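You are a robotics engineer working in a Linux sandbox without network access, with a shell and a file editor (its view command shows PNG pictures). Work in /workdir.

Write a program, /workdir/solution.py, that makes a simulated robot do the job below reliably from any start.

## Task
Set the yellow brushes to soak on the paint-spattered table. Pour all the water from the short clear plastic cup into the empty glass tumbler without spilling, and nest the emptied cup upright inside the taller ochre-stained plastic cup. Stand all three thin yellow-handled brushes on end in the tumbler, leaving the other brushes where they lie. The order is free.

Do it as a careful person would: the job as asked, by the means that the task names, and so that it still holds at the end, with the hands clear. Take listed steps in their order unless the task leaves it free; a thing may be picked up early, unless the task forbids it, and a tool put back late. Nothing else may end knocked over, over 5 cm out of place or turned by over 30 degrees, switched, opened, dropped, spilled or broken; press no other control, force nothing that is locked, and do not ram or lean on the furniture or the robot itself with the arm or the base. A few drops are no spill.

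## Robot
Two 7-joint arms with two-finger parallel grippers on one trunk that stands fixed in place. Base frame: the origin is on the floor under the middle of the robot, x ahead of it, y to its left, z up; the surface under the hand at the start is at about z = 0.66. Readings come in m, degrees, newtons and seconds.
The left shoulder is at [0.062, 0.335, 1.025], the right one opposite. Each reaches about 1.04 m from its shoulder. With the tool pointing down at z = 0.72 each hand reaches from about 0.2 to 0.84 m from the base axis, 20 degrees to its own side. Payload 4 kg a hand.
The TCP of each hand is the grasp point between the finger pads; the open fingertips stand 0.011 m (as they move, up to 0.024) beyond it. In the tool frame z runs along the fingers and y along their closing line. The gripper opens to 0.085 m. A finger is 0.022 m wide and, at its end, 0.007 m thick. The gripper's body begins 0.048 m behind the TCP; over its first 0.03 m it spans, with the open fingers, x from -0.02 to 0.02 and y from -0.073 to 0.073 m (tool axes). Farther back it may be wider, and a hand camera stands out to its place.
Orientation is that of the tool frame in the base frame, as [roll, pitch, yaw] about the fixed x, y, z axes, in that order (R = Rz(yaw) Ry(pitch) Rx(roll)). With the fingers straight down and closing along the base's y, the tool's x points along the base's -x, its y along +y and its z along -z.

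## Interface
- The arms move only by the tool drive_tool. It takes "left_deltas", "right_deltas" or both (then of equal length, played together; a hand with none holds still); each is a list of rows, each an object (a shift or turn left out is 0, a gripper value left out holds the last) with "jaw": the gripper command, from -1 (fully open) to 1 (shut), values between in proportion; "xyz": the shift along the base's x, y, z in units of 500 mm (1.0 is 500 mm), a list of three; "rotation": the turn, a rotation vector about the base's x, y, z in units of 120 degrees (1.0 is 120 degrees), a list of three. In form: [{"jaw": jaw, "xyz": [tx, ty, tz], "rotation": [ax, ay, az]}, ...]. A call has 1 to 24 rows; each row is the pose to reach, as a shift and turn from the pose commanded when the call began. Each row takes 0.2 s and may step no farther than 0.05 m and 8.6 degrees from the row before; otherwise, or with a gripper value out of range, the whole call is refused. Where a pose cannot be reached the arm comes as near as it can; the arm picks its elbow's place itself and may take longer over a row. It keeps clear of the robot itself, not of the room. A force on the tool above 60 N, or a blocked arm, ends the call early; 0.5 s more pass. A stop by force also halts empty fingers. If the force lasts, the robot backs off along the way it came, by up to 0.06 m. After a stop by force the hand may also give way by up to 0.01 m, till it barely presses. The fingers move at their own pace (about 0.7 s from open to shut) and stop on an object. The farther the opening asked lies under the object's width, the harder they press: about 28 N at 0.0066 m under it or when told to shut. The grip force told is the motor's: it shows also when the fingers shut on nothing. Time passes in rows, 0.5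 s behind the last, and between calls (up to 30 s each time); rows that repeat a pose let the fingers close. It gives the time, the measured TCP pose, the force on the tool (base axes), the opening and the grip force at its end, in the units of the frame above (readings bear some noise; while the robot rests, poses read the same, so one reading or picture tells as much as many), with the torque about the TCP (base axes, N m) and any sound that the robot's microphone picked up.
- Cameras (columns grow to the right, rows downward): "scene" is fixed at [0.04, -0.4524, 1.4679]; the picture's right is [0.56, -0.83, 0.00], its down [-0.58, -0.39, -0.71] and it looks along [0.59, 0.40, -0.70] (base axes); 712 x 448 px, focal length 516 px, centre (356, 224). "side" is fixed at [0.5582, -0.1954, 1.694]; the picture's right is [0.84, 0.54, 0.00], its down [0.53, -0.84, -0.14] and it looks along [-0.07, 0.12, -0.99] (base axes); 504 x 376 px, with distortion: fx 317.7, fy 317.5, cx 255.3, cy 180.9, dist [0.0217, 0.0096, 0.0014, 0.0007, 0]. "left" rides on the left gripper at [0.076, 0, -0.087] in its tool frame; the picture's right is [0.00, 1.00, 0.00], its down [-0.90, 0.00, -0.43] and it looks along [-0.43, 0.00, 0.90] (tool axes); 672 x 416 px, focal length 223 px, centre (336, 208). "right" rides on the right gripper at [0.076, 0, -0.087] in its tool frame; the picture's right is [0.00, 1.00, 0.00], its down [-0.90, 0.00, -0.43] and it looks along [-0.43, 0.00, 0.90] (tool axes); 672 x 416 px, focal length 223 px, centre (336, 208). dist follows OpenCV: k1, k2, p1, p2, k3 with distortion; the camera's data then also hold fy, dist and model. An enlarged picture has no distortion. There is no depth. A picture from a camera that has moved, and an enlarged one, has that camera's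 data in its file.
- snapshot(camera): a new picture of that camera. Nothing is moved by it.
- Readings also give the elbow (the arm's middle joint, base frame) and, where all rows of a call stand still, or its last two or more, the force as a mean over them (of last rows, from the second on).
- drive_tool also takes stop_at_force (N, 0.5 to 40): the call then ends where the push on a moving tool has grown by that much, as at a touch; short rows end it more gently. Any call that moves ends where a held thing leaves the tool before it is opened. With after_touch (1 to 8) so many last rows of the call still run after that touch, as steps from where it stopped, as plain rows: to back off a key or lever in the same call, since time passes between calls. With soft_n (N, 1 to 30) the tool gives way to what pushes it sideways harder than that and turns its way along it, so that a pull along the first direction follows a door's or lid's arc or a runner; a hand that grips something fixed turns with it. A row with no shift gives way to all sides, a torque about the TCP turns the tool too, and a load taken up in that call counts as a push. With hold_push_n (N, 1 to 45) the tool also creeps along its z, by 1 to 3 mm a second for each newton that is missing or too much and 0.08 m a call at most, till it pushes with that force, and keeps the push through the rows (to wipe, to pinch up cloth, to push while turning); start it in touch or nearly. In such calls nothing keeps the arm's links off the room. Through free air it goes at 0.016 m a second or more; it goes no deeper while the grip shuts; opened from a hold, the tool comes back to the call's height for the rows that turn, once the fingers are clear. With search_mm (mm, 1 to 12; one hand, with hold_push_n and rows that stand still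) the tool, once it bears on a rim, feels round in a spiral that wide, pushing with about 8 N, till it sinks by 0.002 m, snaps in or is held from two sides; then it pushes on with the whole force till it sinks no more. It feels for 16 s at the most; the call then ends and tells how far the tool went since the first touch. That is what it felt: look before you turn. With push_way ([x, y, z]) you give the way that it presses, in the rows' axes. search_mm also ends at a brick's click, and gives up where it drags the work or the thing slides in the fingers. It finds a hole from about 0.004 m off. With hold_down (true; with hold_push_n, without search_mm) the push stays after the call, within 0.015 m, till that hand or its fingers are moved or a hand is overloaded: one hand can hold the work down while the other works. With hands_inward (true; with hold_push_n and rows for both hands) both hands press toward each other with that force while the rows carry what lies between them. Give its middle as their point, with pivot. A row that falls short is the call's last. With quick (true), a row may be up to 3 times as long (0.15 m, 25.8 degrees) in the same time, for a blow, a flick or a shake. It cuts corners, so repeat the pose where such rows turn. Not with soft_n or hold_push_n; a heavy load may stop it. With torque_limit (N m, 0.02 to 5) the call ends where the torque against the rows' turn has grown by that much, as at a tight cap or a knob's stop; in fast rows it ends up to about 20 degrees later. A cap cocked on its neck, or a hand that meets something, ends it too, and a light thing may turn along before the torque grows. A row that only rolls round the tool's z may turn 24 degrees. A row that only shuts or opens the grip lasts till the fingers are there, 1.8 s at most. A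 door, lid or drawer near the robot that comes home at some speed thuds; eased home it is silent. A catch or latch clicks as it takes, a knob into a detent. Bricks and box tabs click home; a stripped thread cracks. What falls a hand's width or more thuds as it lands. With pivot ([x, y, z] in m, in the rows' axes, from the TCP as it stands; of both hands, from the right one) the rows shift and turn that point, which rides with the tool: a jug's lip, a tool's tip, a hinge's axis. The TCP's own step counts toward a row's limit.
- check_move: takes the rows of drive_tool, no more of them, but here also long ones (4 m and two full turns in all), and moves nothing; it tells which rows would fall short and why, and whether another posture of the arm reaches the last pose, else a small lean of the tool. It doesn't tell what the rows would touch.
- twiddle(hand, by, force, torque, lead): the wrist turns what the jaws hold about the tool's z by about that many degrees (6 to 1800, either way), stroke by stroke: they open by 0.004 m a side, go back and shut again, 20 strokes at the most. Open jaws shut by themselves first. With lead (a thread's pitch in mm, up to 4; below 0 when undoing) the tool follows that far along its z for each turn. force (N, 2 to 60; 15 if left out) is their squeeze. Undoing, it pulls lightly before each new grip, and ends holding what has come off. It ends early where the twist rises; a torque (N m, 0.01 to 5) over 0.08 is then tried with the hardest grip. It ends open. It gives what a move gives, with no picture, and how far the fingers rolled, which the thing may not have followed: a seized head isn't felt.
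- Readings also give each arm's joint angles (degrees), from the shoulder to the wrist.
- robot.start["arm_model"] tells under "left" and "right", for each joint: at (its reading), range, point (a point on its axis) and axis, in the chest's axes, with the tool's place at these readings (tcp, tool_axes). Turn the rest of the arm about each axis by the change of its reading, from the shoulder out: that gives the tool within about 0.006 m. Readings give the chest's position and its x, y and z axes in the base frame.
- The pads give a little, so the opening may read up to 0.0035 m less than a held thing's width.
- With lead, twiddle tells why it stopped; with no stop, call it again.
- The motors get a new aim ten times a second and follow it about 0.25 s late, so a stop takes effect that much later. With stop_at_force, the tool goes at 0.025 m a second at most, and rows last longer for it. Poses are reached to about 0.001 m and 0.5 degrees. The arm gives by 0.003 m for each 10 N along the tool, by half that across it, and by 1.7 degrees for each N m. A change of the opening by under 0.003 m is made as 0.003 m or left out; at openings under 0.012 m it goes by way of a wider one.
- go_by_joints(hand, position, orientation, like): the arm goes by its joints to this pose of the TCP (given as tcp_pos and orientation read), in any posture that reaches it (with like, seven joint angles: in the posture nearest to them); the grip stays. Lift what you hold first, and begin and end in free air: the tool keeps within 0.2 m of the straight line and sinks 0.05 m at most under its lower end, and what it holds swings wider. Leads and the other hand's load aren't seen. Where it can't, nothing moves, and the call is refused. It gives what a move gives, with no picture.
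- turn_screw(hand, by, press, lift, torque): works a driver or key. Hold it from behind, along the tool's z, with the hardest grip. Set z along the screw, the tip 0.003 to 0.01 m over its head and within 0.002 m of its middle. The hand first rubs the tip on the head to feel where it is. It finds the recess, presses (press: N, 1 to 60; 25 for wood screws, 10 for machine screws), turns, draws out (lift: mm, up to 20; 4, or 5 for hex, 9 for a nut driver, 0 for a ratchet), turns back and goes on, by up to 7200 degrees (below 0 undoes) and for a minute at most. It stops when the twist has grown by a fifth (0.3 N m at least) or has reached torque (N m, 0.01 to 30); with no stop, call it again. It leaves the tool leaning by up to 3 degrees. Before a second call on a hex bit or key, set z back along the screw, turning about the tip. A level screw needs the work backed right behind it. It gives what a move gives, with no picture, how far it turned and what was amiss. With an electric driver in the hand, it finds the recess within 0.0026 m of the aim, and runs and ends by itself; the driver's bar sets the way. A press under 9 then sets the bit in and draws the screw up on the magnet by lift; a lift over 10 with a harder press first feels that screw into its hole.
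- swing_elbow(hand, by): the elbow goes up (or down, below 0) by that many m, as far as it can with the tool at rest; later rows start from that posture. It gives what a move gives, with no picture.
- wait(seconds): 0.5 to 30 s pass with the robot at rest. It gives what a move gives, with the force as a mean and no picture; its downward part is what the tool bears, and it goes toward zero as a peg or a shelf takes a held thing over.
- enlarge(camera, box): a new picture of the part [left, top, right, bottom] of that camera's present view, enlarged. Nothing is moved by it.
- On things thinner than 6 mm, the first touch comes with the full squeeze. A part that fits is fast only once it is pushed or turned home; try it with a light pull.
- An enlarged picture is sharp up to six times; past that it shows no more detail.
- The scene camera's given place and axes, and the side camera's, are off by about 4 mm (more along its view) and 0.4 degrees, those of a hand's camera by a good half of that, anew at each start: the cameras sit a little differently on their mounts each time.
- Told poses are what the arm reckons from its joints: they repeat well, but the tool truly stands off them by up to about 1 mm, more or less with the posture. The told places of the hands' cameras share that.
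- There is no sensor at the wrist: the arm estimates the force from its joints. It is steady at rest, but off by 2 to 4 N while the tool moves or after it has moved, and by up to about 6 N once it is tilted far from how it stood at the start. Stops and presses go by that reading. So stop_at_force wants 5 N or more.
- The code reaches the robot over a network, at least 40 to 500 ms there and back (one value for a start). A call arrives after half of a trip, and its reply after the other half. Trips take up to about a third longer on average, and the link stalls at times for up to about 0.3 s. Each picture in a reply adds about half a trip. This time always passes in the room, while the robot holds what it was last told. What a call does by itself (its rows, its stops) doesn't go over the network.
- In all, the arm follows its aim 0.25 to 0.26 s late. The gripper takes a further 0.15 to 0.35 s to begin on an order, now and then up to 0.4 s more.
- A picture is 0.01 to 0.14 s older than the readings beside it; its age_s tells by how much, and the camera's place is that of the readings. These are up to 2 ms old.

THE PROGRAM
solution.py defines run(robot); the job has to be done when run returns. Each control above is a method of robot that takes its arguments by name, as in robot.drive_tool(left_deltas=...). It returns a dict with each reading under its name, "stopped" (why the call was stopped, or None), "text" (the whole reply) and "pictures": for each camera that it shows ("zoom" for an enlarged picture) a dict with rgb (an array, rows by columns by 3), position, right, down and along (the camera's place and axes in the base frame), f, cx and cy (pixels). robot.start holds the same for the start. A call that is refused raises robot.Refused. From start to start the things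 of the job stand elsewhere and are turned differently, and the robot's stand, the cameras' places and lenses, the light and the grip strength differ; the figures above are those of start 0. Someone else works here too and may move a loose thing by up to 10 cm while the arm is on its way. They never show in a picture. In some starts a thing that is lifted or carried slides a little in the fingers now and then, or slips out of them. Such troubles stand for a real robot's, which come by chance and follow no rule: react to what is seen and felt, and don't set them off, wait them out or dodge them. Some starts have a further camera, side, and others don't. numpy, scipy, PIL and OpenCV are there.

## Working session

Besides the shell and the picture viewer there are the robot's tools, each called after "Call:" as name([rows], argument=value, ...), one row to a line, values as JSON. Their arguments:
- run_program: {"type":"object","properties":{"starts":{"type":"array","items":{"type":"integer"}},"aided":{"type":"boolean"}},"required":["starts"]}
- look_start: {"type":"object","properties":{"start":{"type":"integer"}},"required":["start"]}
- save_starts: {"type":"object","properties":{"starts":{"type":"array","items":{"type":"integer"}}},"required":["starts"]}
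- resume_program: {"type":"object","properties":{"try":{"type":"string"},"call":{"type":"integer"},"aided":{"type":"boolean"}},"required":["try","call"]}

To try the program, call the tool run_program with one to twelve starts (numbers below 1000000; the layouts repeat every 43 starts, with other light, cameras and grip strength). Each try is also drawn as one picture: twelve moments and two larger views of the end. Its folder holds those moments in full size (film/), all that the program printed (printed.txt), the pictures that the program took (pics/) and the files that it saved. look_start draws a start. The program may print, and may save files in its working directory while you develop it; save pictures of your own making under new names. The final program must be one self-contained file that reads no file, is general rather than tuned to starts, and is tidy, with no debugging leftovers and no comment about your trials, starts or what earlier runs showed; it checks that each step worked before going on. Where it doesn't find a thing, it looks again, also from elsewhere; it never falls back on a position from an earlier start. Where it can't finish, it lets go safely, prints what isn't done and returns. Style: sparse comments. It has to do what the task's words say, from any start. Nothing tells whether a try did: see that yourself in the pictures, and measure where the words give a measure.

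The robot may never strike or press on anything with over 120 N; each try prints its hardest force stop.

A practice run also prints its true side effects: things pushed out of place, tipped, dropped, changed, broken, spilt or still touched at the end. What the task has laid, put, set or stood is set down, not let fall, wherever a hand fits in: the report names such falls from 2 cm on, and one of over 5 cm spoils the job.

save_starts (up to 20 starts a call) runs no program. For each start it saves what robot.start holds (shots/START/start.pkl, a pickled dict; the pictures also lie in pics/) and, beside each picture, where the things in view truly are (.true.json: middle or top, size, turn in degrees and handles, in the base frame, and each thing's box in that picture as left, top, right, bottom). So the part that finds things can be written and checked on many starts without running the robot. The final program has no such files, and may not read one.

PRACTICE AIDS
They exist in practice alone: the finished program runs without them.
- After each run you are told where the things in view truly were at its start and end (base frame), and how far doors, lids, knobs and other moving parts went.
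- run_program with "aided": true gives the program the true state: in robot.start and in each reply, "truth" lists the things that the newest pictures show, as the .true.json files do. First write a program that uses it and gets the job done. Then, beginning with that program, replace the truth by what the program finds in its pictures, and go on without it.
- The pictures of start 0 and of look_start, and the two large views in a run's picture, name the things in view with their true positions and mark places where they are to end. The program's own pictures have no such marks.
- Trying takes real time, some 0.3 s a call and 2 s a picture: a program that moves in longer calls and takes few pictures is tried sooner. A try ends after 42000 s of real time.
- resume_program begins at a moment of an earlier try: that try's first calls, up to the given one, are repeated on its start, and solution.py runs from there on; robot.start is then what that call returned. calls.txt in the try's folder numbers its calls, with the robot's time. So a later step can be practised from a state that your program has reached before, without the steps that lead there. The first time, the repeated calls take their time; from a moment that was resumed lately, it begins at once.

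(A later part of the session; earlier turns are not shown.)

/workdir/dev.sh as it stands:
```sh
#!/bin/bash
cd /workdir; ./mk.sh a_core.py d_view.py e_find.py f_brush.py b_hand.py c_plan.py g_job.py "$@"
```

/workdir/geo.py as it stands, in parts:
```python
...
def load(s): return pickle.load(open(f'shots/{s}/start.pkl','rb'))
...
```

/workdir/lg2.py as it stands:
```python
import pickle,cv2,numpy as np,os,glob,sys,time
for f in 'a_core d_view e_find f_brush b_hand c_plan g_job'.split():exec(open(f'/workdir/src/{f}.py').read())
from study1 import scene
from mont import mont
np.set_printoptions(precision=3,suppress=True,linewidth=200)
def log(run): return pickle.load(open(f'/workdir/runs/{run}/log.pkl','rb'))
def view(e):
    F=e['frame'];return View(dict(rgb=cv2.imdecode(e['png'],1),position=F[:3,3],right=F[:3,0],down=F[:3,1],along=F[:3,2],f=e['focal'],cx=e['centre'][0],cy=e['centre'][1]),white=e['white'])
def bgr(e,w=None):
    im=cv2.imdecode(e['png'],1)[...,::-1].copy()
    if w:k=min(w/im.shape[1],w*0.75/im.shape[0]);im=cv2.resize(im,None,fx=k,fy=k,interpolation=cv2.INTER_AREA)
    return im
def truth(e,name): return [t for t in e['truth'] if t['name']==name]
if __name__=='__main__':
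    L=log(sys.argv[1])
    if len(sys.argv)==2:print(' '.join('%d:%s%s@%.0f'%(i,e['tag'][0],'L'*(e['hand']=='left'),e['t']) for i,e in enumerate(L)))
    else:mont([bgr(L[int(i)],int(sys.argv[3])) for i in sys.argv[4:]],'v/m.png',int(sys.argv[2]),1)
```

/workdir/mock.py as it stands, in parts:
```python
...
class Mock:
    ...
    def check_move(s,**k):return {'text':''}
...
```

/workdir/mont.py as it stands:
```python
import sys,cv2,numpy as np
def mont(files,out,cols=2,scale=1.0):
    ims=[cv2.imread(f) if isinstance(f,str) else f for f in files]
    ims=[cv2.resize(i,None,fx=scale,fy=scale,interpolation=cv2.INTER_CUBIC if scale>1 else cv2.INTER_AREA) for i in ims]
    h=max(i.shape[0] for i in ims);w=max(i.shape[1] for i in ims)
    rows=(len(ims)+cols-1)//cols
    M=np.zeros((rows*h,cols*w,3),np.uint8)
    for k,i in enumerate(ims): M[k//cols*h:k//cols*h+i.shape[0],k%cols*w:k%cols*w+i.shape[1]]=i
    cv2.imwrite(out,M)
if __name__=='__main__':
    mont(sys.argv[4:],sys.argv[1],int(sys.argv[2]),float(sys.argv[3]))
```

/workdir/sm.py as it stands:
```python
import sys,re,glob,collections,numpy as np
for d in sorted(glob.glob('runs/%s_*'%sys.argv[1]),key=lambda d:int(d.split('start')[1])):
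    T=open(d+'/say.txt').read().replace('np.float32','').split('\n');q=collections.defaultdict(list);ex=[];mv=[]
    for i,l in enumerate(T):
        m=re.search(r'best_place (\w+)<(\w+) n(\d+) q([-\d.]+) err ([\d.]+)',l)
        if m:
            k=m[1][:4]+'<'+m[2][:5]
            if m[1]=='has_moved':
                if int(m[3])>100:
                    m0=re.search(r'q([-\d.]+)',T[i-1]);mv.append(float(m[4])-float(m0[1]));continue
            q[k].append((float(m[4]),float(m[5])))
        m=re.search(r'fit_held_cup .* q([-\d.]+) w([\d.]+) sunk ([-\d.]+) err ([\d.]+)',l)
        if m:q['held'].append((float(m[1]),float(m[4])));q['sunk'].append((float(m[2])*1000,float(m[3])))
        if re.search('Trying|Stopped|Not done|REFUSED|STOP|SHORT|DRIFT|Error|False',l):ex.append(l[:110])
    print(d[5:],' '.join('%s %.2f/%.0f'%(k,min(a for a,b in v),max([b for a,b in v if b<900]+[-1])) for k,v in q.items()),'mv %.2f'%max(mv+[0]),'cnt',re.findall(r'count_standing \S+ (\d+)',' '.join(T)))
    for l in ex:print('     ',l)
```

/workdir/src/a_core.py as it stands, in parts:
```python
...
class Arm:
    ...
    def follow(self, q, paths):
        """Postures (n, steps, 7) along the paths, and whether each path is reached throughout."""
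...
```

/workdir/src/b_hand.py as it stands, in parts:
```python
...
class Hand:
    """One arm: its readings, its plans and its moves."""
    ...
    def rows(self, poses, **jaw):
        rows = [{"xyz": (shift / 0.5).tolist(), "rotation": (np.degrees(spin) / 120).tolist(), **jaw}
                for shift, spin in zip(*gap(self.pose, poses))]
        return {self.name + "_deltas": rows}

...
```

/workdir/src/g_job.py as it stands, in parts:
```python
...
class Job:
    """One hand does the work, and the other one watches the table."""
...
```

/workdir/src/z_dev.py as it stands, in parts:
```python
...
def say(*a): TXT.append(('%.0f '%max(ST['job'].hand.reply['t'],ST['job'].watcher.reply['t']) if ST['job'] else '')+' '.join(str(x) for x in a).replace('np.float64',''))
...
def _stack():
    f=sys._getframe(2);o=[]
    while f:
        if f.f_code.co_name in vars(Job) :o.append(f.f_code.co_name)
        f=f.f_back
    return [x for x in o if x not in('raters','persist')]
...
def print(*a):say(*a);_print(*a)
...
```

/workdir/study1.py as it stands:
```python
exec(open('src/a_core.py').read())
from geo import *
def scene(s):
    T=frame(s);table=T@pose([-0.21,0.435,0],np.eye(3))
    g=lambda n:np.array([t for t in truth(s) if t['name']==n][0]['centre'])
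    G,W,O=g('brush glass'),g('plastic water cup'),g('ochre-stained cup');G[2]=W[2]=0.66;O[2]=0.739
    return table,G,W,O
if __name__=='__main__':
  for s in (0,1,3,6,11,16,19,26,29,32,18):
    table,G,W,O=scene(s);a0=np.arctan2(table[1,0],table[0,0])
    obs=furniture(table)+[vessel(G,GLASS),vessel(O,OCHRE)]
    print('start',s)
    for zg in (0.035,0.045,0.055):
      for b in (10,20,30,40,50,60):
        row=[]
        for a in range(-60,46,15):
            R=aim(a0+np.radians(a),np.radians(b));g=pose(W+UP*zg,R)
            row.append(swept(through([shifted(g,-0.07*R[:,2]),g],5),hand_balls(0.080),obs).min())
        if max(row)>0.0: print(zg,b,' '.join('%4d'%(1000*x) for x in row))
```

Call:
run_program(starts=[46,48,49,50,51,52], aided=true)

```text
start 46: the program ran to its end; ended at 385 s after 215 calls; force stops 0; side effects: none; picture: runs/026_start46/film.png
truly, at the start (base frame, m): plastic water cup middle [0.622, -0.127, 0.699], turned -135.0 degrees; brush glass middle [0.544, -0.065, 0.71], turned -143.0 degrees; ochre-stained cup middle [0.675, -0.315, 0.796], turned -135.0 degrees; fine brush middle [0.392, -0.018, 0.663], turned 35.0 degrees; fine brush middle [0.407, -0.138, 0.663], turned -135.0 degrees; fine brush middle [0.453, -0.184, 0.663], turned -135.0 degrees; waterfall panel middle [0.536, -0.487, 1.274], turned -135.0 degrees; pale lily slat middle [0.636, 0.296, 0.981], turned -45.0 degrees; square-headed lily slat middle [0.576, 0.356, 0.982], turned -45.0 degrees; grape slat middle [0.699, 0.233, 0.98], turned -45.0 degrees; coppered lily slat middle [0.518, 0.413, 0.979], turned -45.0 degrees; oval painted panel middle [0.798, -0.223, 1.15], turned -135.0 degrees; water lily slat middle [0.462, 0.469,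 0.979], turned -45.0 degrees; fine brush middle [0.709, -0.181, 0.849], turned 32.0 degrees
truly, at the end (base frame, m): plastic water cup middle [0.676, -0.314, 0.809], turned -178.0 degrees; brush glass middle [0.544, -0.065, 0.71], turned -143.0 degrees; ochre-stained cup middle [0.675, -0.315, 0.796], turned -135.0 degrees; fine brush middle [0.586, -0.071, 0.783], turned 171.0 degrees; fine brush middle [0.561, -0.058, 0.757], turned -159.0 degrees; fine brush middle [0.539, -0.085, 0.745], turned 111.0 degrees; oval painted panel middle [0.798, -0.223, 1.15], turned -135.0 degrees; fine brush middle [0.709, -0.181, 0.849], turned 32.0 degrees; picture card middle [0.747, -0.155, 0.845], turned -135.0 degrees; square-headed lily slat middle [0.576, 0.356, 0.982], turned -45.0 degrees; fine brush middle [0.801, -0.2, 0.849], turned 44.0 degrees; pale lily slat middle [0.636, 0.296, 0.981], turned -45.0 degrees; wicker basket middle [0.745, -0.163, 0.792], turned -133.0 degrees; coppered lily slat middle [0.518, 0.413, 0.979], turned -45.0 degrees; grape slat middle [0.699, 0.233, 0.98], turned -45.0 degrees; dark blue pot lid middle [0.692, -0.221, 0.736], turned -137.0 degrees
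Done: pouring the water
Done: nesting the cup
Done: standing the brushes

start 48: the program ran to its end; ended at 412 s after 230 calls; force stops 0; side effects: none; picture: runs/026_start48/film.png
truly, at the start (base frame, m): plastic water cup middle [0.552, -0.198, 0.699], turned -135.0 degrees; brush glass middle [0.471, -0.112, 0.71], turned 79.0 degrees; ochre-stained cup middle [0.605, -0.385, 0.796], turned -135.0 degrees; fine brush middle [0.334, -0.146, 0.663], turned 48.0 degrees; fine brush middle [0.324, -0.218, 0.663], turned 48.0 degrees; fine brush middle [0.394, -0.292, 0.663], turned -170.0 degrees; waterfall panel middle [0.465, -0.558, 1.274], turned -135.0 degrees; grape slat middle [0.628, 0.163, 0.98], turned -45.0 degrees; pale lily slat middle [0.566, 0.225, 0.981], turned -45.0 degrees; oval painted panel middle [0.727, -0.294, 1.15], turned -135.0 degrees; square-headed lily slat middle [0.506, 0.285, 0.982], turned -45.0 degrees; picture card middle [0.676, -0.226, 0.845], turned -135.0 degrees; fine brush middle [0.638, -0.252, 0.849], turned 32.0 degrees; red ochre pot lid middle [0.483, -0.43, 0.736], turned -134.0 degrees; dark green pot lid middle [0.441, -0.473, 0.736], turned -137.0 degrees; fine brush middle [0.52, -0.418, 0.742], turned 50.0 degrees
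truly, at the end (base frame, m): plastic water cup middle [0.605, -0.385, 0.808], turned -175.0 degrees; brush glass middle [0.471, -0.112, 0.71], turned 79.0 degrees; ochre-stained cup middle [0.605, -0.385, 0.796], turned -136.0 degrees; fine brush middle [0.51, -0.129, 0.782], turned 152.0 degrees; fine brush middle [0.493, -0.098, 0.755], turned -164.0 degrees; fine brush middle [0.455, -0.128, 0.746], turned 86.0 degrees; oval painted panel middle [0.727, -0.294, 1.15], turned -135.0 degrees; fine brush middle [0.638, -0.252, 0.849], turned 32.0 degrees; grape slat middle [0.628, 0.163, 0.98], turned -45.0 degrees; square-headed lily slat middle [0.506, 0.285, 0.982], turned -45.0 degrees; coppered lily slat middle [0.448, 0.343, 0.979], turned -45.0 degrees; picture card middle [0.676, -0.226, 0.845], turned -135.0 degrees; pale lily slat middle [0.566, 0.225, 0.981], turned -45.0 degrees; water lily slat middle [0.392, 0.398, 0.979], turned -45.0 degrees; fine brush middle [0.73, -0.271, 0.849], turned 44.0 degrees; wicker basket middle [0.675, -0.234, 0.792], turned -133.0 degrees
Done: pouring the water
Done: nesting the cup
Done: standing the brushes

start 49: the program ran to its end; ended at 360 s after 225 calls; force stops 0; side effects: none; picture: runs/026_start49/film.png
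truly, at the start (base frame, m): plastic water cup middle [0.602, -0.124, 0.699], turned 29.0 degrees; brush glass middle [0.559, -0.035, 0.71], turned -135.0 degrees; ochre-stained cup middle [0.675, -0.315, 0.796], turned -135.0 degrees; fine brush middle [0.368, -0.085, 0.663], turned -135.0 degrees; fine brush middle [0.409, -0.11, 0.663], turned -151.0 degrees; fine brush middle [0.459, -0.21, 0.663], turned -178.0 degrees; waterfall panel middle [0.536, -0.487, 1.274], turned -135.0 degrees; grape slat middle [0.699, 0.233, 0.98], turned -45.0 degrees; pale lily slat middle [0.636, 0.296, 0.981], turned -45.0 degrees; square-headed lily slat middle [0.576, 0.356, 0.982], turned -45.0 degrees; fine brush middle [0.709, -0.181, 0.849], turned 32.0 degrees; oval painted panel middle [0.798, -0.223, 1.15], turned -135.0 degrees; picture card middle [0.747, -0.155, 0.845], turned -135.0 degrees; coppered lily slat middle [0.518, 0.413, 0.979], turned -45.0 degrees; dark green pot lid middle [0.512, -0.402, 0.736], turned -137.0 degrees; red ochre pot lid middle [0.554, -0.36, 0.736], turned -134.0 degrees
truly, at the end (base frame, m): plastic water cup middle [0.603, -0.124, 0.699], turned 27.0 degrees; brush glass middle [0.559, -0.035, 0.71], turned -135.0 degrees; ochre-stained cup middle [0.675, -0.315, 0.796], turned -135.0 degrees; fine brush middle [0.575, 0.004, 0.782], turned -110.0 degrees; fine brush middle [0.583, -0.043, 0.755], turned -177.0 degrees; fine brush middle [0.571, -0.041, 0.746], turned 173.0 degrees; square-headed lily slat middle [0.576, 0.356, 0.982], turned -45.0 degrees; coppered lily slat middle [0.518, 0.413, 0.979], turned -45.0 degrees; grape slat middle [0.699, 0.233, 0.98], turned -45.0 degrees; pale lily slat middle [0.636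, 0.296, 0.981], turned -45.0 degrees; fine brush middle [0.709, -0.181, 0.849], turned 32.0 degrees; water lily slat middle [0.462, 0.469, 0.979], turned -45.0 degrees; oval painted panel middle [0.798, -0.223, 1.15], turned -135.0 degrees; picture card middle [0.747, -0.155, 0.845], turned -135.0 degrees; laurel slat middle [0.407, 0.524, 0.976], turned -45.0 degrees; wicker basket middle [0.745, -0.163, 0.792], turned -133.0 degrees
Stopped: row 1 steps farther than a row can; nothing moved
Trying again: a brush isn't where it was
Not done: pouring the water
Not done: nesting the cup
Done: standing the brushes

start 50: the program ran to its end; ended at 343 s after 210 calls; force stops 0; side effects: none; picture: runs/026_start50/film.png
truly, at the start (base frame, m): plastic water cup middle [0.622, -0.127, 0.699], turned -135.0 degrees; brush glass middle [0.526, -0.014, 0.71], turned -105.0 degrees; ochre-stained cup middle [0.675, -0.315, 0.796], turned -135.0 degrees; fine brush middle [0.368, -0.085, 0.663], turned -135.0 degrees; fine brush middle [0.4, -0.129, 0.663], turned 31.0 degrees; fine brush middle [0.479, -0.161, 0.663], turned 41.0 degrees; waterfall panel middle [0.536, -0.487, 1.274], turned -135.0 degrees; pale lily slat middle [0.636, 0.296, 0.981], turned -45.0 degrees; square-headed lily slat middle [0.576, 0.356, 0.982], turned -45.0 degrees; grape slat middle [0.699, 0.233, 0.98], turned -45.0 degrees; coppered lily slat middle [0.518, 0.413, 0.979], turned -45.0 degrees; oval painted panel middle [0.798, -0.223, 1.15], turned -135.0 degrees
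truly, at the end (base frame, m): plastic water cup middle [0.676, -0.315, 0.8], turned -167.0 degrees; brush glass middle [0.526, -0.014, 0.71], turned -105.0 degrees; ochre-stained cup middle [0.676, -0.315, 0.796], turned -137.0 degrees; fine brush middle [0.569, -0.015, 0.782], turned 177.0 degrees; fine brush middle [0.541, -0.006, 0.758], turned -149.0 degrees; fine brush middle [0.523, -0.035, 0.746], turned 119.0 degrees; square-headed lily slat middle [0.576, 0.356, 0.982], turned -45.0 degrees; pale lily slat middle [0.636, 0.296, 0.981], turned -45.0 degrees; grape slat middle [0.699, 0.233, 0.98], turned -45.0 degrees; coppered lily slat middle [0.518, 0.413, 0.979], turned -45.0 degrees; fine brush middle [0.709, -0.181, 0.849], turned 32.0 degrees; picture card middle [0.747, -0.156, 0.845], turned -135.0 degrees; water lily slat middle [0.462, 0.469, 0.979], turned -45.0 degrees; oval painted panel middle [0.798, -0.223, 1.15], turned -135.0 degrees; paint rag middle [0.558, 0.086, 0.678], its own corners [[0.489, 0.134, 0.658], [0.566, 0.02, 0.662], [0.615, 0.035, 0.664], [0.547, 0.151, 0.661]], 35% lying open; wicker basket middle [0.745, -0.163, 0.792], turned -133.0 degrees
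Done: pouring the water
Done: nesting the cup
Done: standing the brushes

start 51: the program ran to its end; ended at 366 s after 227 calls; force stops 0; side effects: none; picture: runs/026_start51/film.png
truly, at the start (base frame, m): plastic water cup middle [0.627, -0.088, 0.699], turned 139.0 degrees; brush glass middle [0.53, -0.033, 0.71], turned 73.0 degrees; ochre-stained cup middle [0.675, -0.315, 0.796], turned -135.0 degrees; fine brush middle [0.368, -0.085, 0.663], turned -135.0 degrees; fine brush middle [0.407, -0.138, 0.663], turned -135.0 degrees; fine brush middle [0.496, -0.18, 0.663], turned 90.0 degrees; waterfall panel middle [0.536, -0.487, 1.274], turned -135.0 degrees; grape slat middle [0.699, 0.233, 0.98], turned -45.0 degrees; pale lily slat middle [0.636, 0.296, 0.981], turned -45.0 degrees; square-headed lily slat middle [0.576, 0.356, 0.982], turned -45.0 degrees; fine brush middle [0.709, -0.181, 0.849], turned 32.0 degrees; picture card middle [0.747, -0.155, 0.845], turned -135.0 degrees; oval painted panel middle [0.798, -0.223, 1.15], turned -135.0 degrees; coppered lily slat middle [0.518, 0.413, 0.979], turned -45.0 degrees; paint rag middle [0.558, 0.087, 0.678], its own corners [[0.489, 0.135, 0.658], [0.566, 0.02, 0.662], [0.615, 0.035, 0.664], [0.547, 0.152, 0.661]], 35% lying open; rinsing mug middle [0.66, 0.08, 0.696], turned 90.0 degrees
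truly, at the end (base frame, m): plastic water cup middle [0.675, -0.314, 0.8], turned 103.0 degrees; brush glass middle [0.53, -0.033, 0.71], turned 73.0 degrees; ochre-stained cup middle [0.675, -0.314, 0.796], turned -137.0 degrees; fine brush middle [0.572, -0.036, 0.782], turned 175.0 degrees; fine brush middle [0.544, -0.022, 0.757], turned -143.0 degrees; fine brush middle [0.527, -0.054, 0.745], turned 118.0 degrees; oval painted panel middle [0.798, -0.223, 1.15], turned -135.0 degrees; fine brush middle [0.709, -0.181, 0.849], turned 32.0 degrees; grape slat middle [0.699, 0.233, 0.98], turned -45.0 degrees; picture card middle [0.747, -0.155, 0.845], turned -135.0 degrees; square-headed lily slat middle [0.576, 0.356, 0.982], turned -45.0 degrees; pale lily slat middle [0.636, 0.296, 0.981], turned -45.0 degrees; coppered lily slat middle [0.518, 0.413, 0.979], turned -45.0 degrees; fine brush middle [0.801, -0.2, 0.849], turned 44.0 degrees; wicker basket middle [0.745, -0.163, 0.792], turned -133.0 degrees; water lily slat middle [0.462, 0.469, 0.979], turned -45.0 degrees
Trying again: a brush isn't where it was
Done: pouring the water
Done: nesting the cup
Done: standing the brushes

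start 52: the program ran to its end; ended at 322 s after 200 calls; force stops 0; side effects: none; picture: runs/026_start52/film.png
truly, at the start (base frame, m): plastic water cup middle [0.616, -0.107, 0.699], turned -144.0 degrees; brush glass middle [0.547, -0.027, 0.71], turned 87.0 degrees; ochre-stained cup middle [0.675, -0.315, 0.796], turned -135.0 degrees; fine brush middle [0.364, -0.094, 0.663], turned -137.0 degrees; fine brush middle [0.407, -0.138, 0.663], turned -135.0 degrees; fine brush middle [0.489, -0.189, 0.663], turned -89.0 degrees; waterfall panel middle [0.536, -0.487, 1.274], turned -135.0 degrees; pale lily slat middle [0.636, 0.296, 0.981], turned -45.0 degrees; square-headed lily slat middle [0.576, 0.356, 0.982], turned -45.0 degrees; grape slat middle [0.699, 0.233, 0.98], turned -45.0 degrees; coppered lily slat middle [0.518, 0.413, 0.979], turned -45.0 degrees; dark green pot lid middle [0.512, -0.402, 0.736], turned -137.0 degrees; red ochre pot lid middle [0.554, -0.36, 0.736], turned -134.0 degrees; round painted panel middle [0.434, -0.598, 0.82], turned -135.0 degrees; fine brush middle [0.591, -0.347, 0.742], turned 50.0 degrees; burnt umber pot lid middle [0.554, -0.444, 0.736], turned -134.0 degrees
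truly, at the end (base frame, m): plastic water cup middle [0.621, -0.109, 0.699], turned -149.0 degrees; brush glass middle [0.547, -0.027, 0.71], turned 87.0 degrees; ochre-stained cup middle [0.675, -0.315, 0.796], turned -135.0 degrees; fine brush middle [0.586, -0.013, 0.783], turned -153.0 degrees; fine brush middle [0.565, -0.032, 0.757], turned 174.0 degrees; fine brush middle [0.552, -0.033, 0.748], turned 143.0 degrees; grape slat middle [0.699, 0.233, 0.98], turned -45.0 degrees; square-headed lily slat middle [0.576, 0.356, 0.982], turned -45.0 degrees; pale lily slat middle [0.636, 0.296, 0.981], turned -45.0 degrees; fine brush middle [0.709, -0.181, 0.849], turned 32.0 degrees; oval painted panel middle [0.798, -0.223, 1.15], turned -135.0 degrees; picture card middle [0.747, -0.155, 0.845], turned -135.0 degrees; coppered lily slat middle [0.518, 0.413, 0.979], turned -45.0 degrees; water lily slat middle [0.462, 0.469, 0.979], turned -45.0 degrees; wicker basket middle [0.745, -0.163, 0.792], turned -133.0 degrees; fine brush middle [0.801, -0.2, 0.849], turned 44.0 degrees
Stopped: row 1 steps farther than a row can; nothing moved
Not done: pouring the water
Not done: nesting the cup
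Done: standing the brushes
```

```bash
cd /workdir && python3 sm.py 026; for s in 49 52; do grep -n -B14 -A4 'Stopped' runs/026_start$s/say.txt | cut -c1-200; done
```

```text
026_start46 loca<prepa 0.55/2 loca<pick_ 0.55/2 pick<empty 0.49/3 has_<pick_ 1.07/2 held 0.49/2 sunk 8.80/-1 has_<bring 1.05/2 has_<nest 0.54/2 sees<do_cu 0.63/2 has_<surve 0.72/4 has_<stand 0.80/2 mv 0.00 cnt ['4']
026_start48 loca<prepa 0.52/2 loca<pick_ 0.52/2 pick<empty 0.48/3 has_<pick_ 1.24/3 held 0.36/3 sunk 6.80/-0 has_<bring 1.17/2 has_<nest 0.40/2 sees<do_cu 0.62/5 has_<surve 0.86/3 has_<stand 0.88/3 mv 0.00 cnt ['4']
026_start49 loca<prepa 0.53/1 loca<pick_ 0.55/1 pick<empty 0.52/1 has_<pick_ 1.17/1 held 0.43/2 sunk 8.80/-1 has_<bring 1.11/1 has_<surve 0.84/1 has_<stand 0.89/1 mv 0.00 cnt ['3']
      115 SHORT ['pour'] [-15.5  27.1  -1.6] [-23.1 -13.6   0.1] [102.  99.  79.  98. 166. -29.  -7.]
      117 REFUSED drive_tool row 1 steps farther than a row can; nothing moved
      117 Stopped: row 1 steps farther than a row can; nothing moved
      283 confirm 0.169 0.125 False
      285 Trying again: a brush isn't where it was
      359 Not done: pouring the water
      359 Not done: nesting the cup
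026_start50 loca<prepa 0.60/2 loca<pick_ 0.59/2 pick<empty 0.58/2 has_<pick_ 1.25/3 held 0.37/3 sunk 6.80/2 has_<bring 1.21/3 has_<nest 0.48/3 sees<do_cu 0.65/4 has_<surve 1.01/3 has_<stand 0.96/3 mv 0.00 cnt ['3']
026_start51 loca<prepa 0.56/3 loca<pick_ 0.56/2 pick<empty 0.55/1 has_<pick_ 1.18/0 held 0.38/2 sunk 7.60/1 has_<bring 1.19/0 has_<nest 0.40/5 sees<do_cu 0.64/4 has_<surve 0.91/0 has_<stand 0.90/5 mv 0.00 cnt ['3']
      300 confirm 0.167 0.125 False
      302 Trying again: a brush isn't where it was
026_start52 loca<prepa 0.55/2 loca<pick_ 0.55/0 pick<empty 0.54/1 has_<pick_ 1.20/1 held 0.38/2 sunk 7.90/0 has_<bring 1.04/1 has_<surve 0.97/1 has_<stand 1.01/1 mv 0.00 cnt ['4']
      102 SHORT ['pour'] [-21.9  22.3  -3.4] [-19.2 -20.1  -3.2] [102.  87.  74. 110. 159.  -8.  23.]
      104 REFUSED drive_tool row 1 steps farther than a row can; nothing moved
      104 Stopped: row 1 steps farther than a row can; nothing moved
      322 Not done: pouring the water
      322 Not done: nesting the cup
17-85 best_place has_moved<pick_cup n25 q1.17 err 1.1
18-85 best_place has_moved<pick_cup n10276 q1.17 err 1.1
19-90 fit_held_cup check_cup<pick_cup q0.45 w0.0088 sunk -1.0 err 0.6
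20-92 fit_held_cup check_cup<pick_cup q0.45 w0.0088 sunk -1.5 err 2.4
21-96 fit_held_cup check_cup<pick_cup q0.47 w0.0088 sunk -1.5 err 1.7
22-100 fit_held_cup check_cup<bring_cup_over q0.43 w0.0088 sunk -1.2 err 1.6
23-100 best_place has_moved<bring_cup_over n25 q1.11 err 0.7
24-100 best_place has_moved<bring_cup_over n12321 q1.11 err 0.7
25-104 fit_held_cup check_cup<pour q0.48 w0.0088 sunk -1.2 err 1.5
26-108 fit_held_cup check_cup<pour q0.46 w0.0088 sunk -1.1 err 0.6
27-113 fit_held_cup check_cup<pour q0.43 w0.0088 sunk -1.5 err 1.1
28-115 SHORT ['pour'] [-15.5  27.1  -1.6] [-23.1 -13.6   0.1] [102.  99.  79.  98. 166. -29.  -7.]
29-115 fit_held_cup check_cup<pour q0.43 w0.0088 sunk -1.3 err 0.7
30-117 REFUSED drive_tool row 1 steps farther than a row can; nothing moved
31:117 Stopped: row 1 steps farther than a row can; nothing moved
32-144 begin right ['viewpoints'] 12 cost 0.00 (min 0.00) [44, 5, 17, 108, -1, 61, -12] 0.5s
33-144 best_place has_moved<survey n25 q0.91 err 1.1
34-144 best_place has_moved<survey n12321 q0.91 err 1.1
35-144 find_brushes survey<next_brush [((0.192), 0.9), ((0.169), 2.1), ((0.259), 0.8)]
17-74 best_place has_moved<pick_cup n25 q1.23 err 0.9
18-74 best_place has_moved<pick_cup n10270 q1.23 err 0.9
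19-78 fit_held_cup check_cup<pick_cup q0.42 w0.0089 sunk -0.7 err 0.8
20-80 fit_held_cup check_cup<pick_cup q0.42 w0.0089 sunk -0.7 err 0.4
21-83 fit_held_cup check_cup<pick_cup q0.44 w0.0083 sunk -0.7 err 0.4
22-88 fit_held_cup check_cup<bring_cup_over q0.38 w0.0083 sunk -1.8 err 1.7
23-88 best_place has_moved<bring_cup_over n25 q1.04 err 0.8
24-88 best_place has_moved<bring_cup_over n12321 q1.04 err 0.8
25-92 fit_held_cup check_cup<pour q0.43 w0.0083 sunk 0.0 err 1.9
26-96 fit_held_cup check_cup<pour q0.44 w0.0083 sunk -0.1 err 0.4
27-99 fit_held_cup check_cup<pour q0.48 w0.0079 sunk 0.2 err 0.2
28-102 SHORT ['pour'] [-21.9  22.3  -3.4] [-19.2 -20.1  -3.2] [102.  87.  74. 110. 159.  -8.  23.]
29-102 fit_held_cup check_cup<pour q0.47 w0.0079 sunk 0.2 err 0.8
30-104 REFUSED drive_tool row 1 steps farther than a row can; nothing moved
31:104 Stopped: row 1 steps farther than a row can; nothing moved
32-127 begin right ['viewpoints'] 12 cost 0.00 (min 0.00) [64, 6, 40, 108, -4, 61, -7] 0.5s
33-127 best_place has_moved<survey n25 q1.00 err 0.7
34-127 best_place has_moved<survey n12321 q1.00 err 0.7
35-127 find_brushes survey<next_brush [((0.166), 0.4), ((0.191), 0.6), ((0.259), 1.7)]
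```

```bash
cd /workdir && for s in 49 52; do grep -v enlarge runs/026_start$s/calls.txt | sed -n 14,42p | cut -c1-220; echo; done
```

```text
20 44.5 s go_by_joints
23 49.7 s go_by_joints
24 54.3 s go_by_joints
27 60.2 s go_by_joints
30 63.3 s go_by_joints
31 65.7 s go_by_joints
35 68.2 s go_by_joints
40 71.3 s go_by_joints
44 76.7 s drive_tool
45 82.1 s go_by_joints
46 82.2 s check_move
50 85.2 s drive_tool
54 88.3 s drive_tool
55 89.9 s drive_tool
57 92.1 s drive_tool
59 95.5 s drive_tool
61 96.9 s check_move
62 99.9 s drive_tool
66 104.4 s drive_tool
68 107.9 s drive_tool
70 113.4 s drive_tool
72 115.2 s drive_tool
74 116.9 s drive_tool
75 121.6 s drive_tool
76 125.1 s drive_tool
77 128.6 s drive_tool
78 130.7 s drive_tool
79 132.8 s drive_tool
80 136.3 s go_by_joints

24 54.2 s go_by_joints
27 56.9 s go_by_joints
28 59.1 s go_by_joints
32 61.1 s go_by_joints
37 63.7 s go_by_joints
41 68.3 s drive_tool
42 72.0 s go_by_joints
43 72.1 s check_move
47 74.4 s drive_tool
51 76.9 s drive_tool
52 78.3 s drive_tool
54 80.3 s drive_tool
56 83.2 s drive_tool
58 84.5 s check_move
59 88.1 s drive_tool
63 92.1 s drive_tool
65 95.5 s drive_tool
67 98.8 s drive_tool
69 102.3 s drive_tool
71 103.7 s drive_tool
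72 108.3 s drive_tool
73 111.7 s drive_tool
74 115.4 s drive_tool
75 117.0 s drive_tool
76 119.0 s drive_tool
77 121.9 s go_by_joints
78 124.8 s go_by_joints
79 127.4 s go_by_joints
92 149.9 s go_by_joints
```

```bash
cd /workdir && for s in 46 48 49 50 51 52; do grep -E "begin right \['pick_cup" runs/026_start$s/say.txt; done; echo; grep -hE "begin right \['pick_cup" runs/02[345]_*/say.txt; python3 lg2.py 026_start49 | cut -c1-900; python3 -c "
import pickle;s=pickle.load(open('shots/0/start.pkl','rb'));print(s['arm_model']['right']['range'])"
```

```text
103 begin right ['pick_cup'] 152 cost -0.60 (min -1.00) [53, 43, 30, 115, -135, -4, -103] 1.2s
103 begin right ['pick_cup'] 127 cost -0.88 (min -0.88) [66, 44, 47, 131, -138, 7, -108] 1.2s
82 begin right ['pick_cup'] 301 cost -1.03 (min -1.16) [66, 48, 47, 118, 101, -9, 16] 1.6s
99 begin right ['pick_cup'] 579 cost -0.89 (min -1.18) [55, 44, 28, 112, -141, -11, -105] 2.3s
76 begin right ['pick_cup'] 185 cost -0.80 (min -1.11) [55, 47, 43, 117, -113, 20, -104] 1.1s
72 begin right ['pick_cup'] 211 cost -1.05 (min -1.16) [63, 48, 46, 117, 79, -12, 46] 1.3s

87 begin right ['pick_cup'] 183 cost -1.03 (min -1.08) [47, 42, 25, 114, 23, -3, 115] 1.5s
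82 begin right ['pick_cup'] 221 cost -1.01 (min -1.11) [54, 44, 40, 122, -128, 7, -106] 1.5s
99 begin right ['pick_cup'] 299 cost -1.10 (min -1.20) [55, 43, 32, 117, -134, 2, -99] 1.4s
94 begin right ['pick_cup'] 893 cost -1.13 (min -1.18) [-36, 45, -39, 123, -24, -2, -90] 3.7s
78 begin right ['pick_cup'] 106 cost -0.89 (min -0.94) [42, 42, 10, 110, 67, 22, 50] 1.1s
84 begin right ['pick_cup'] 80 cost -0.87 (min -0.97) [61, 44, 38, 121, 19, 3, 94] 1.0s
88 begin right ['pick_cup'] 96 cost -0.92 (min -0.97) [55, 44, 28, 112, -139, -12, -108] 1.0s
86 begin right ['pick_cup'] 113 cost -0.90 (min -0.95) [51, 43, 23, 111, 50, 15, 64] 1.2s
81 begin right ['pick_cup'] 97 cost -0.88 (min -0.93) [42, 42, 9, 111, 68, 22, 49] 0.9s
85 begin right ['pick_cup'] 115 cost -1.03 (min -1.08) [27, 45, 3, 101, -117, -27, -121] 1.2s
102 begin right ['pick_cup'] 102 cost -0.89 (min -0.94) [55, 44, 29, 112, -142, -11, -105] 0.8s
88 begin right ['pick_cup'] 175 cost -1.01 (min -1.11) [16, 38, -21, 132, -69, -37, -162] 1.1s
123 begin right ['pick_cup'] 175 cost -1.01 (min -1.13) [16, 38, -21, 132, -70, -37, -162] 1.1s
84 begin right ['pick_cup'] 708 cost -0.86 (min -1.26) [40, 43, 28, 115, -105, -3, -129] 2.7s
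91 begin right ['pick_cup'] 101 cost -0.87 (min -0.98) [20, 44, -22, 110, 84, 41, 41] 0.8s
84 begin right ['pick_cup'] 107 cost -0.85 (min -0.91) [43, 43, 9, 108, -115, -23, -128] 1.2s
0:settle_camerasL@0 1:settle_cameras@35 2:settle_cameras@44 3:settle_cameras@54 4:locate@60 5:locate@66 6:locateL@66 7:locate@68 8:locateL@68 9:locate@71 10:locateL@71 11:pick_cup@82 12:has_movedL@82 13:pick_cup@85 14:has_movedL@85 15:check_cup@90 16:check_cup@92 17:check_cup@96 18:check_cup@100 19:has_movedL@100 20:check_cup@104 21:check_cup@108 22:check_cup@113 23:check_cup@115 24:has_movedL@144 25:surveyL@144 26:survey@144 27:confirm_brush@167 28:confirm_brush@169 29:has_movedL@189 30:has_movedL@208 31:surveyL@208 32:survey@208 33:confirm_brush@226 34:confirm_brush@228 35:has_movedL@249 36:has_movedL@269 37:surveyL@269 38:survey@269 39:confirm_brush@281 40:confirm_brush@283 41:has_movedL@289 42:surveyL@289 43:survey@289 44:confirm_brush@321 45:confirm_brush@324 46:has_movedL@338 47:has_movedL@352 48:surveyL@352 49:survey@352 50:sees_standing@359 51:sees_standingL@359
[[-175.0, 175.0], [-126.0, 126.0], [-175.0, 175.0], [2.0, 145.0], [-175.0, 175.0], [-117.0, 117.0], [-175.0, 175.0]]
```

View /workdir/runs/026_start49/film.png

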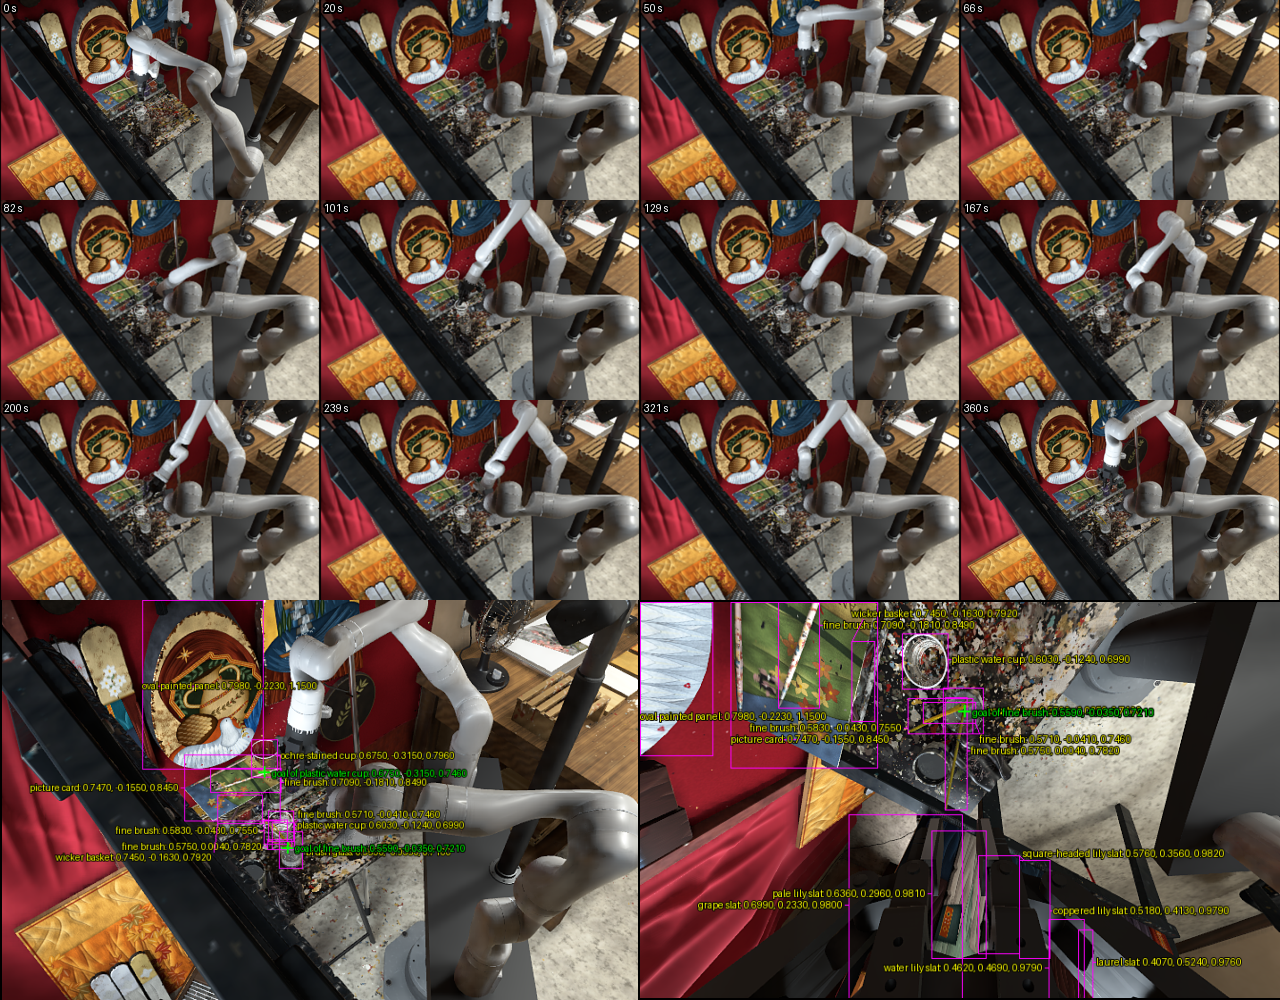

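```bash
cd /workdir && cat > src/z_pour.py <<'EOF'

_send=Hand.send
def send(self,rows,**k):
    t=self.reply['t'];r=_send(self,rows,**k)
    say('  send',_stack()[:1],len(list(rows.values())[0]),'%.1fs'%(self.reply['t']-t),np.degrees(self.q).round().astype(int).tolist(),'|',self.reply['text'][:300].split('t: ')[0].replace('\n',' '))
    ST.setdefault('texts',[]).append(self.reply['text'])
    return r
Hand.send=send
_choose=Hand.choose
def choose(self,options,obs):
    o=_choose(self,options,obs)
    P,ok=self.arm.follow(self.q[None],o[0][None]);say('predicted',np.degrees(P[0]).round().astype(int).tolist())
    say(self.robot.check_move(**self.rows(o[0]))['text'][:600])
    pickle.dump((self.q,self.pose,[x[:2] for x in options],o),open('choose.pkl','wb'))
    return o
Hand.choose=choose
def _stop(self):
    open('texts.txt','w').write('\n-----\n'.join(ST['texts']))
Job.do_brushes=_stop
EOF
./dev.sh z_dev.py z_pour.py
```

```text
(no output)
```

Call:
run_program(starts=[49,52], aided=true)

```text
start 49: the program ran to its end; ended at 130 s after 81 calls; force stops 0; side effects: none; picture: runs/027_start49/film.png
truly, at the start (base frame, m): plastic water cup middle [0.602, -0.124, 0.699], turned 29.0 degrees; brush glass middle [0.559, -0.035, 0.71], turned -135.0 degrees; ochre-stained cup middle [0.675, -0.315, 0.796], turned -135.0 degrees; fine brush middle [0.368, -0.085, 0.663], turned -135.0 degrees; fine brush middle [0.409, -0.11, 0.663], turned -151.0 degrees; fine brush middle [0.459, -0.21, 0.663], turned -178.0 degrees; waterfall panel middle [0.536, -0.487, 1.274], turned -135.0 degrees; grape slat middle [0.699, 0.233, 0.98], turned -45.0 degrees; pale lily slat middle [0.636, 0.296, 0.981], turned -45.0 degrees; square-headed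 lily slat middle [0.576, 0.356, 0.982], turned -45.0 degrees; fine brush middle [0.709, -0.181, 0.849], turned 32.0 degrees; oval painted panel middle [0.798, -0.223, 1.15], turned -135.0 degrees; picture card middle [0.747, -0.155, 0.845], turned -135.0 degrees; coppered lily slat middle [0.518, 0.413, 0.979], turned -45.0 degrees; dark green pot lid middle [0.512, -0.402, 0.736], turned -137.0 degrees; red ochre pot lid middle [0.554, -0.36, 0.736], turned -134.0 degrees
truly, at the end (base frame, m): plastic water cup middle [0.604, -0.124, 0.699], turned 27.0 degrees; brush glass middle [0.559, -0.035, 0.71], turned -135.0 degrees; ochre-stained cup middle [0.675, -0.315, 0.796], turned -135.0 degrees; fine brush middle [0.368, -0.085, 0.663], turned -135.0 degrees; fine brush middle [0.409, -0.11, 0.663], turned -151.0 degrees; fine brush middle [0.459, -0.21, 0.663], turned -178.0 degrees; green earth pot lid middle [0.638, -0.275, 0.736], turned -133.0 degrees; dark blue pot lid middle [0.692, -0.221, 0.736], turned -137.0 degrees; fine brush middle [0.709, -0.181, 0.849], turned 32.0 degrees; green earth paint pot middle [0.638, -0.275, 0.706], turned -133.0 degrees; dark blue paint pot middle [0.692, -0.221, 0.706], turned -137.0 degrees; fine brush middle [0.52, -0.27, 0.662], turned 49.0 degrees; violet pot lid middle [0.596, -0.318, 0.736], turned -136.0 degrees; violet paint pot middle [0.596, -0.318, 0.706], turned -136.0 degrees; wicker basket middle [0.745, -0.163, 0.792], turned -133.0 degrees; red paint pot middle [0.734, -0.179, 0.706], turned -134.0 degrees
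Stopped: row 1 steps farther than a row can; nothing moved
Not done: pouring the water
Not done: nesting the cup
Not done: standing the brushes

start 52: the program ran to its end; ended at 117 s after 78 calls; force stops 0; side effects: none; picture: runs/027_start52/film.png
truly, at the start (base frame, m): plastic water cup middle [0.616, -0.107, 0.699], turned -144.0 degrees; brush glass middle [0.547, -0.027, 0.71], turned 87.0 degrees; ochre-stained cup middle [0.675, -0.315, 0.796], turned -135.0 degrees; fine brush middle [0.364, -0.094, 0.663], turned -137.0 degrees; fine brush middle [0.407, -0.138, 0.663], turned -135.0 degrees; fine brush middle [0.489, -0.189, 0.663], turned -89.0 degrees; waterfall panel middle [0.536, -0.487, 1.274], turned -135.0 degrees; pale lily slat middle [0.636, 0.296, 0.981], turned -45.0 degrees; square-headed lily slat middle [0.576, 0.356, 0.982], turned -45.0 degrees; grape slat middle [0.699, 0.233, 0.98], turned -45.0 degrees; coppered lily slat middle [0.518, 0.413, 0.979], turned -45.0 degrees; dark green pot lid middle [0.512, -0.402, 0.736], turned -137.0 degrees; red ochre pot lid middle [0.554, -0.36, 0.736], turned -134.0 degrees; round painted panel middle [0.434, -0.598, 0.82], turned -135.0 degrees; fine brush middle [0.591, -0.347, 0.742], turned 50.0 degrees; burnt umber pot lid middle [0.554, -0.444, 0.736], turned -134.0 degrees
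truly, at the end (base frame, m): plastic water cup middle [0.617, -0.106, 0.699], turned -149.0 degrees; brush glass middle [0.547, -0.027, 0.71], turned 87.0 degrees; ochre-stained cup middle [0.675, -0.315, 0.796], turned -135.0 degrees; fine brush middle [0.364, -0.094, 0.663], turned -137.0 degrees; fine brush middle [0.407, -0.138, 0.663], turned -135.0 degrees; fine brush middle [0.489, -0.189, 0.663], turned -89.0 degrees; dark blue pot lid middle [0.692, -0.221, 0.736], turned -137.0 degrees; fine brush middle [0.709, -0.181, 0.849], turned 32.0 degrees; green earth pot lid middle [0.638, -0.275, 0.736], turned -133.0 degrees; dark blue paint pot middle [0.692, -0.221, 0.706], turned -137.0 degrees; red pot lid middle [0.734, -0.179, 0.736], turned -134.0 degrees; green earth paint pot middle [0.638, -0.275, 0.706], turned -133.0 degrees; wicker basket middle [0.745, -0.163, 0.792], turned -133.0 degrees; picture card middle [0.747, -0.155, 0.845], turned -135.0 degrees; red paint pot middle [0.734, -0.179, 0.706], turned -134.0 degrees; fine brush middle [0.52, -0.27, 0.662], turned 49.0 degrees
Stopped: row 1 steps farther than a row can; nothing moved
Not done: pouring the water
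Not done: nesting the cup
Not done: standing the brushes
```

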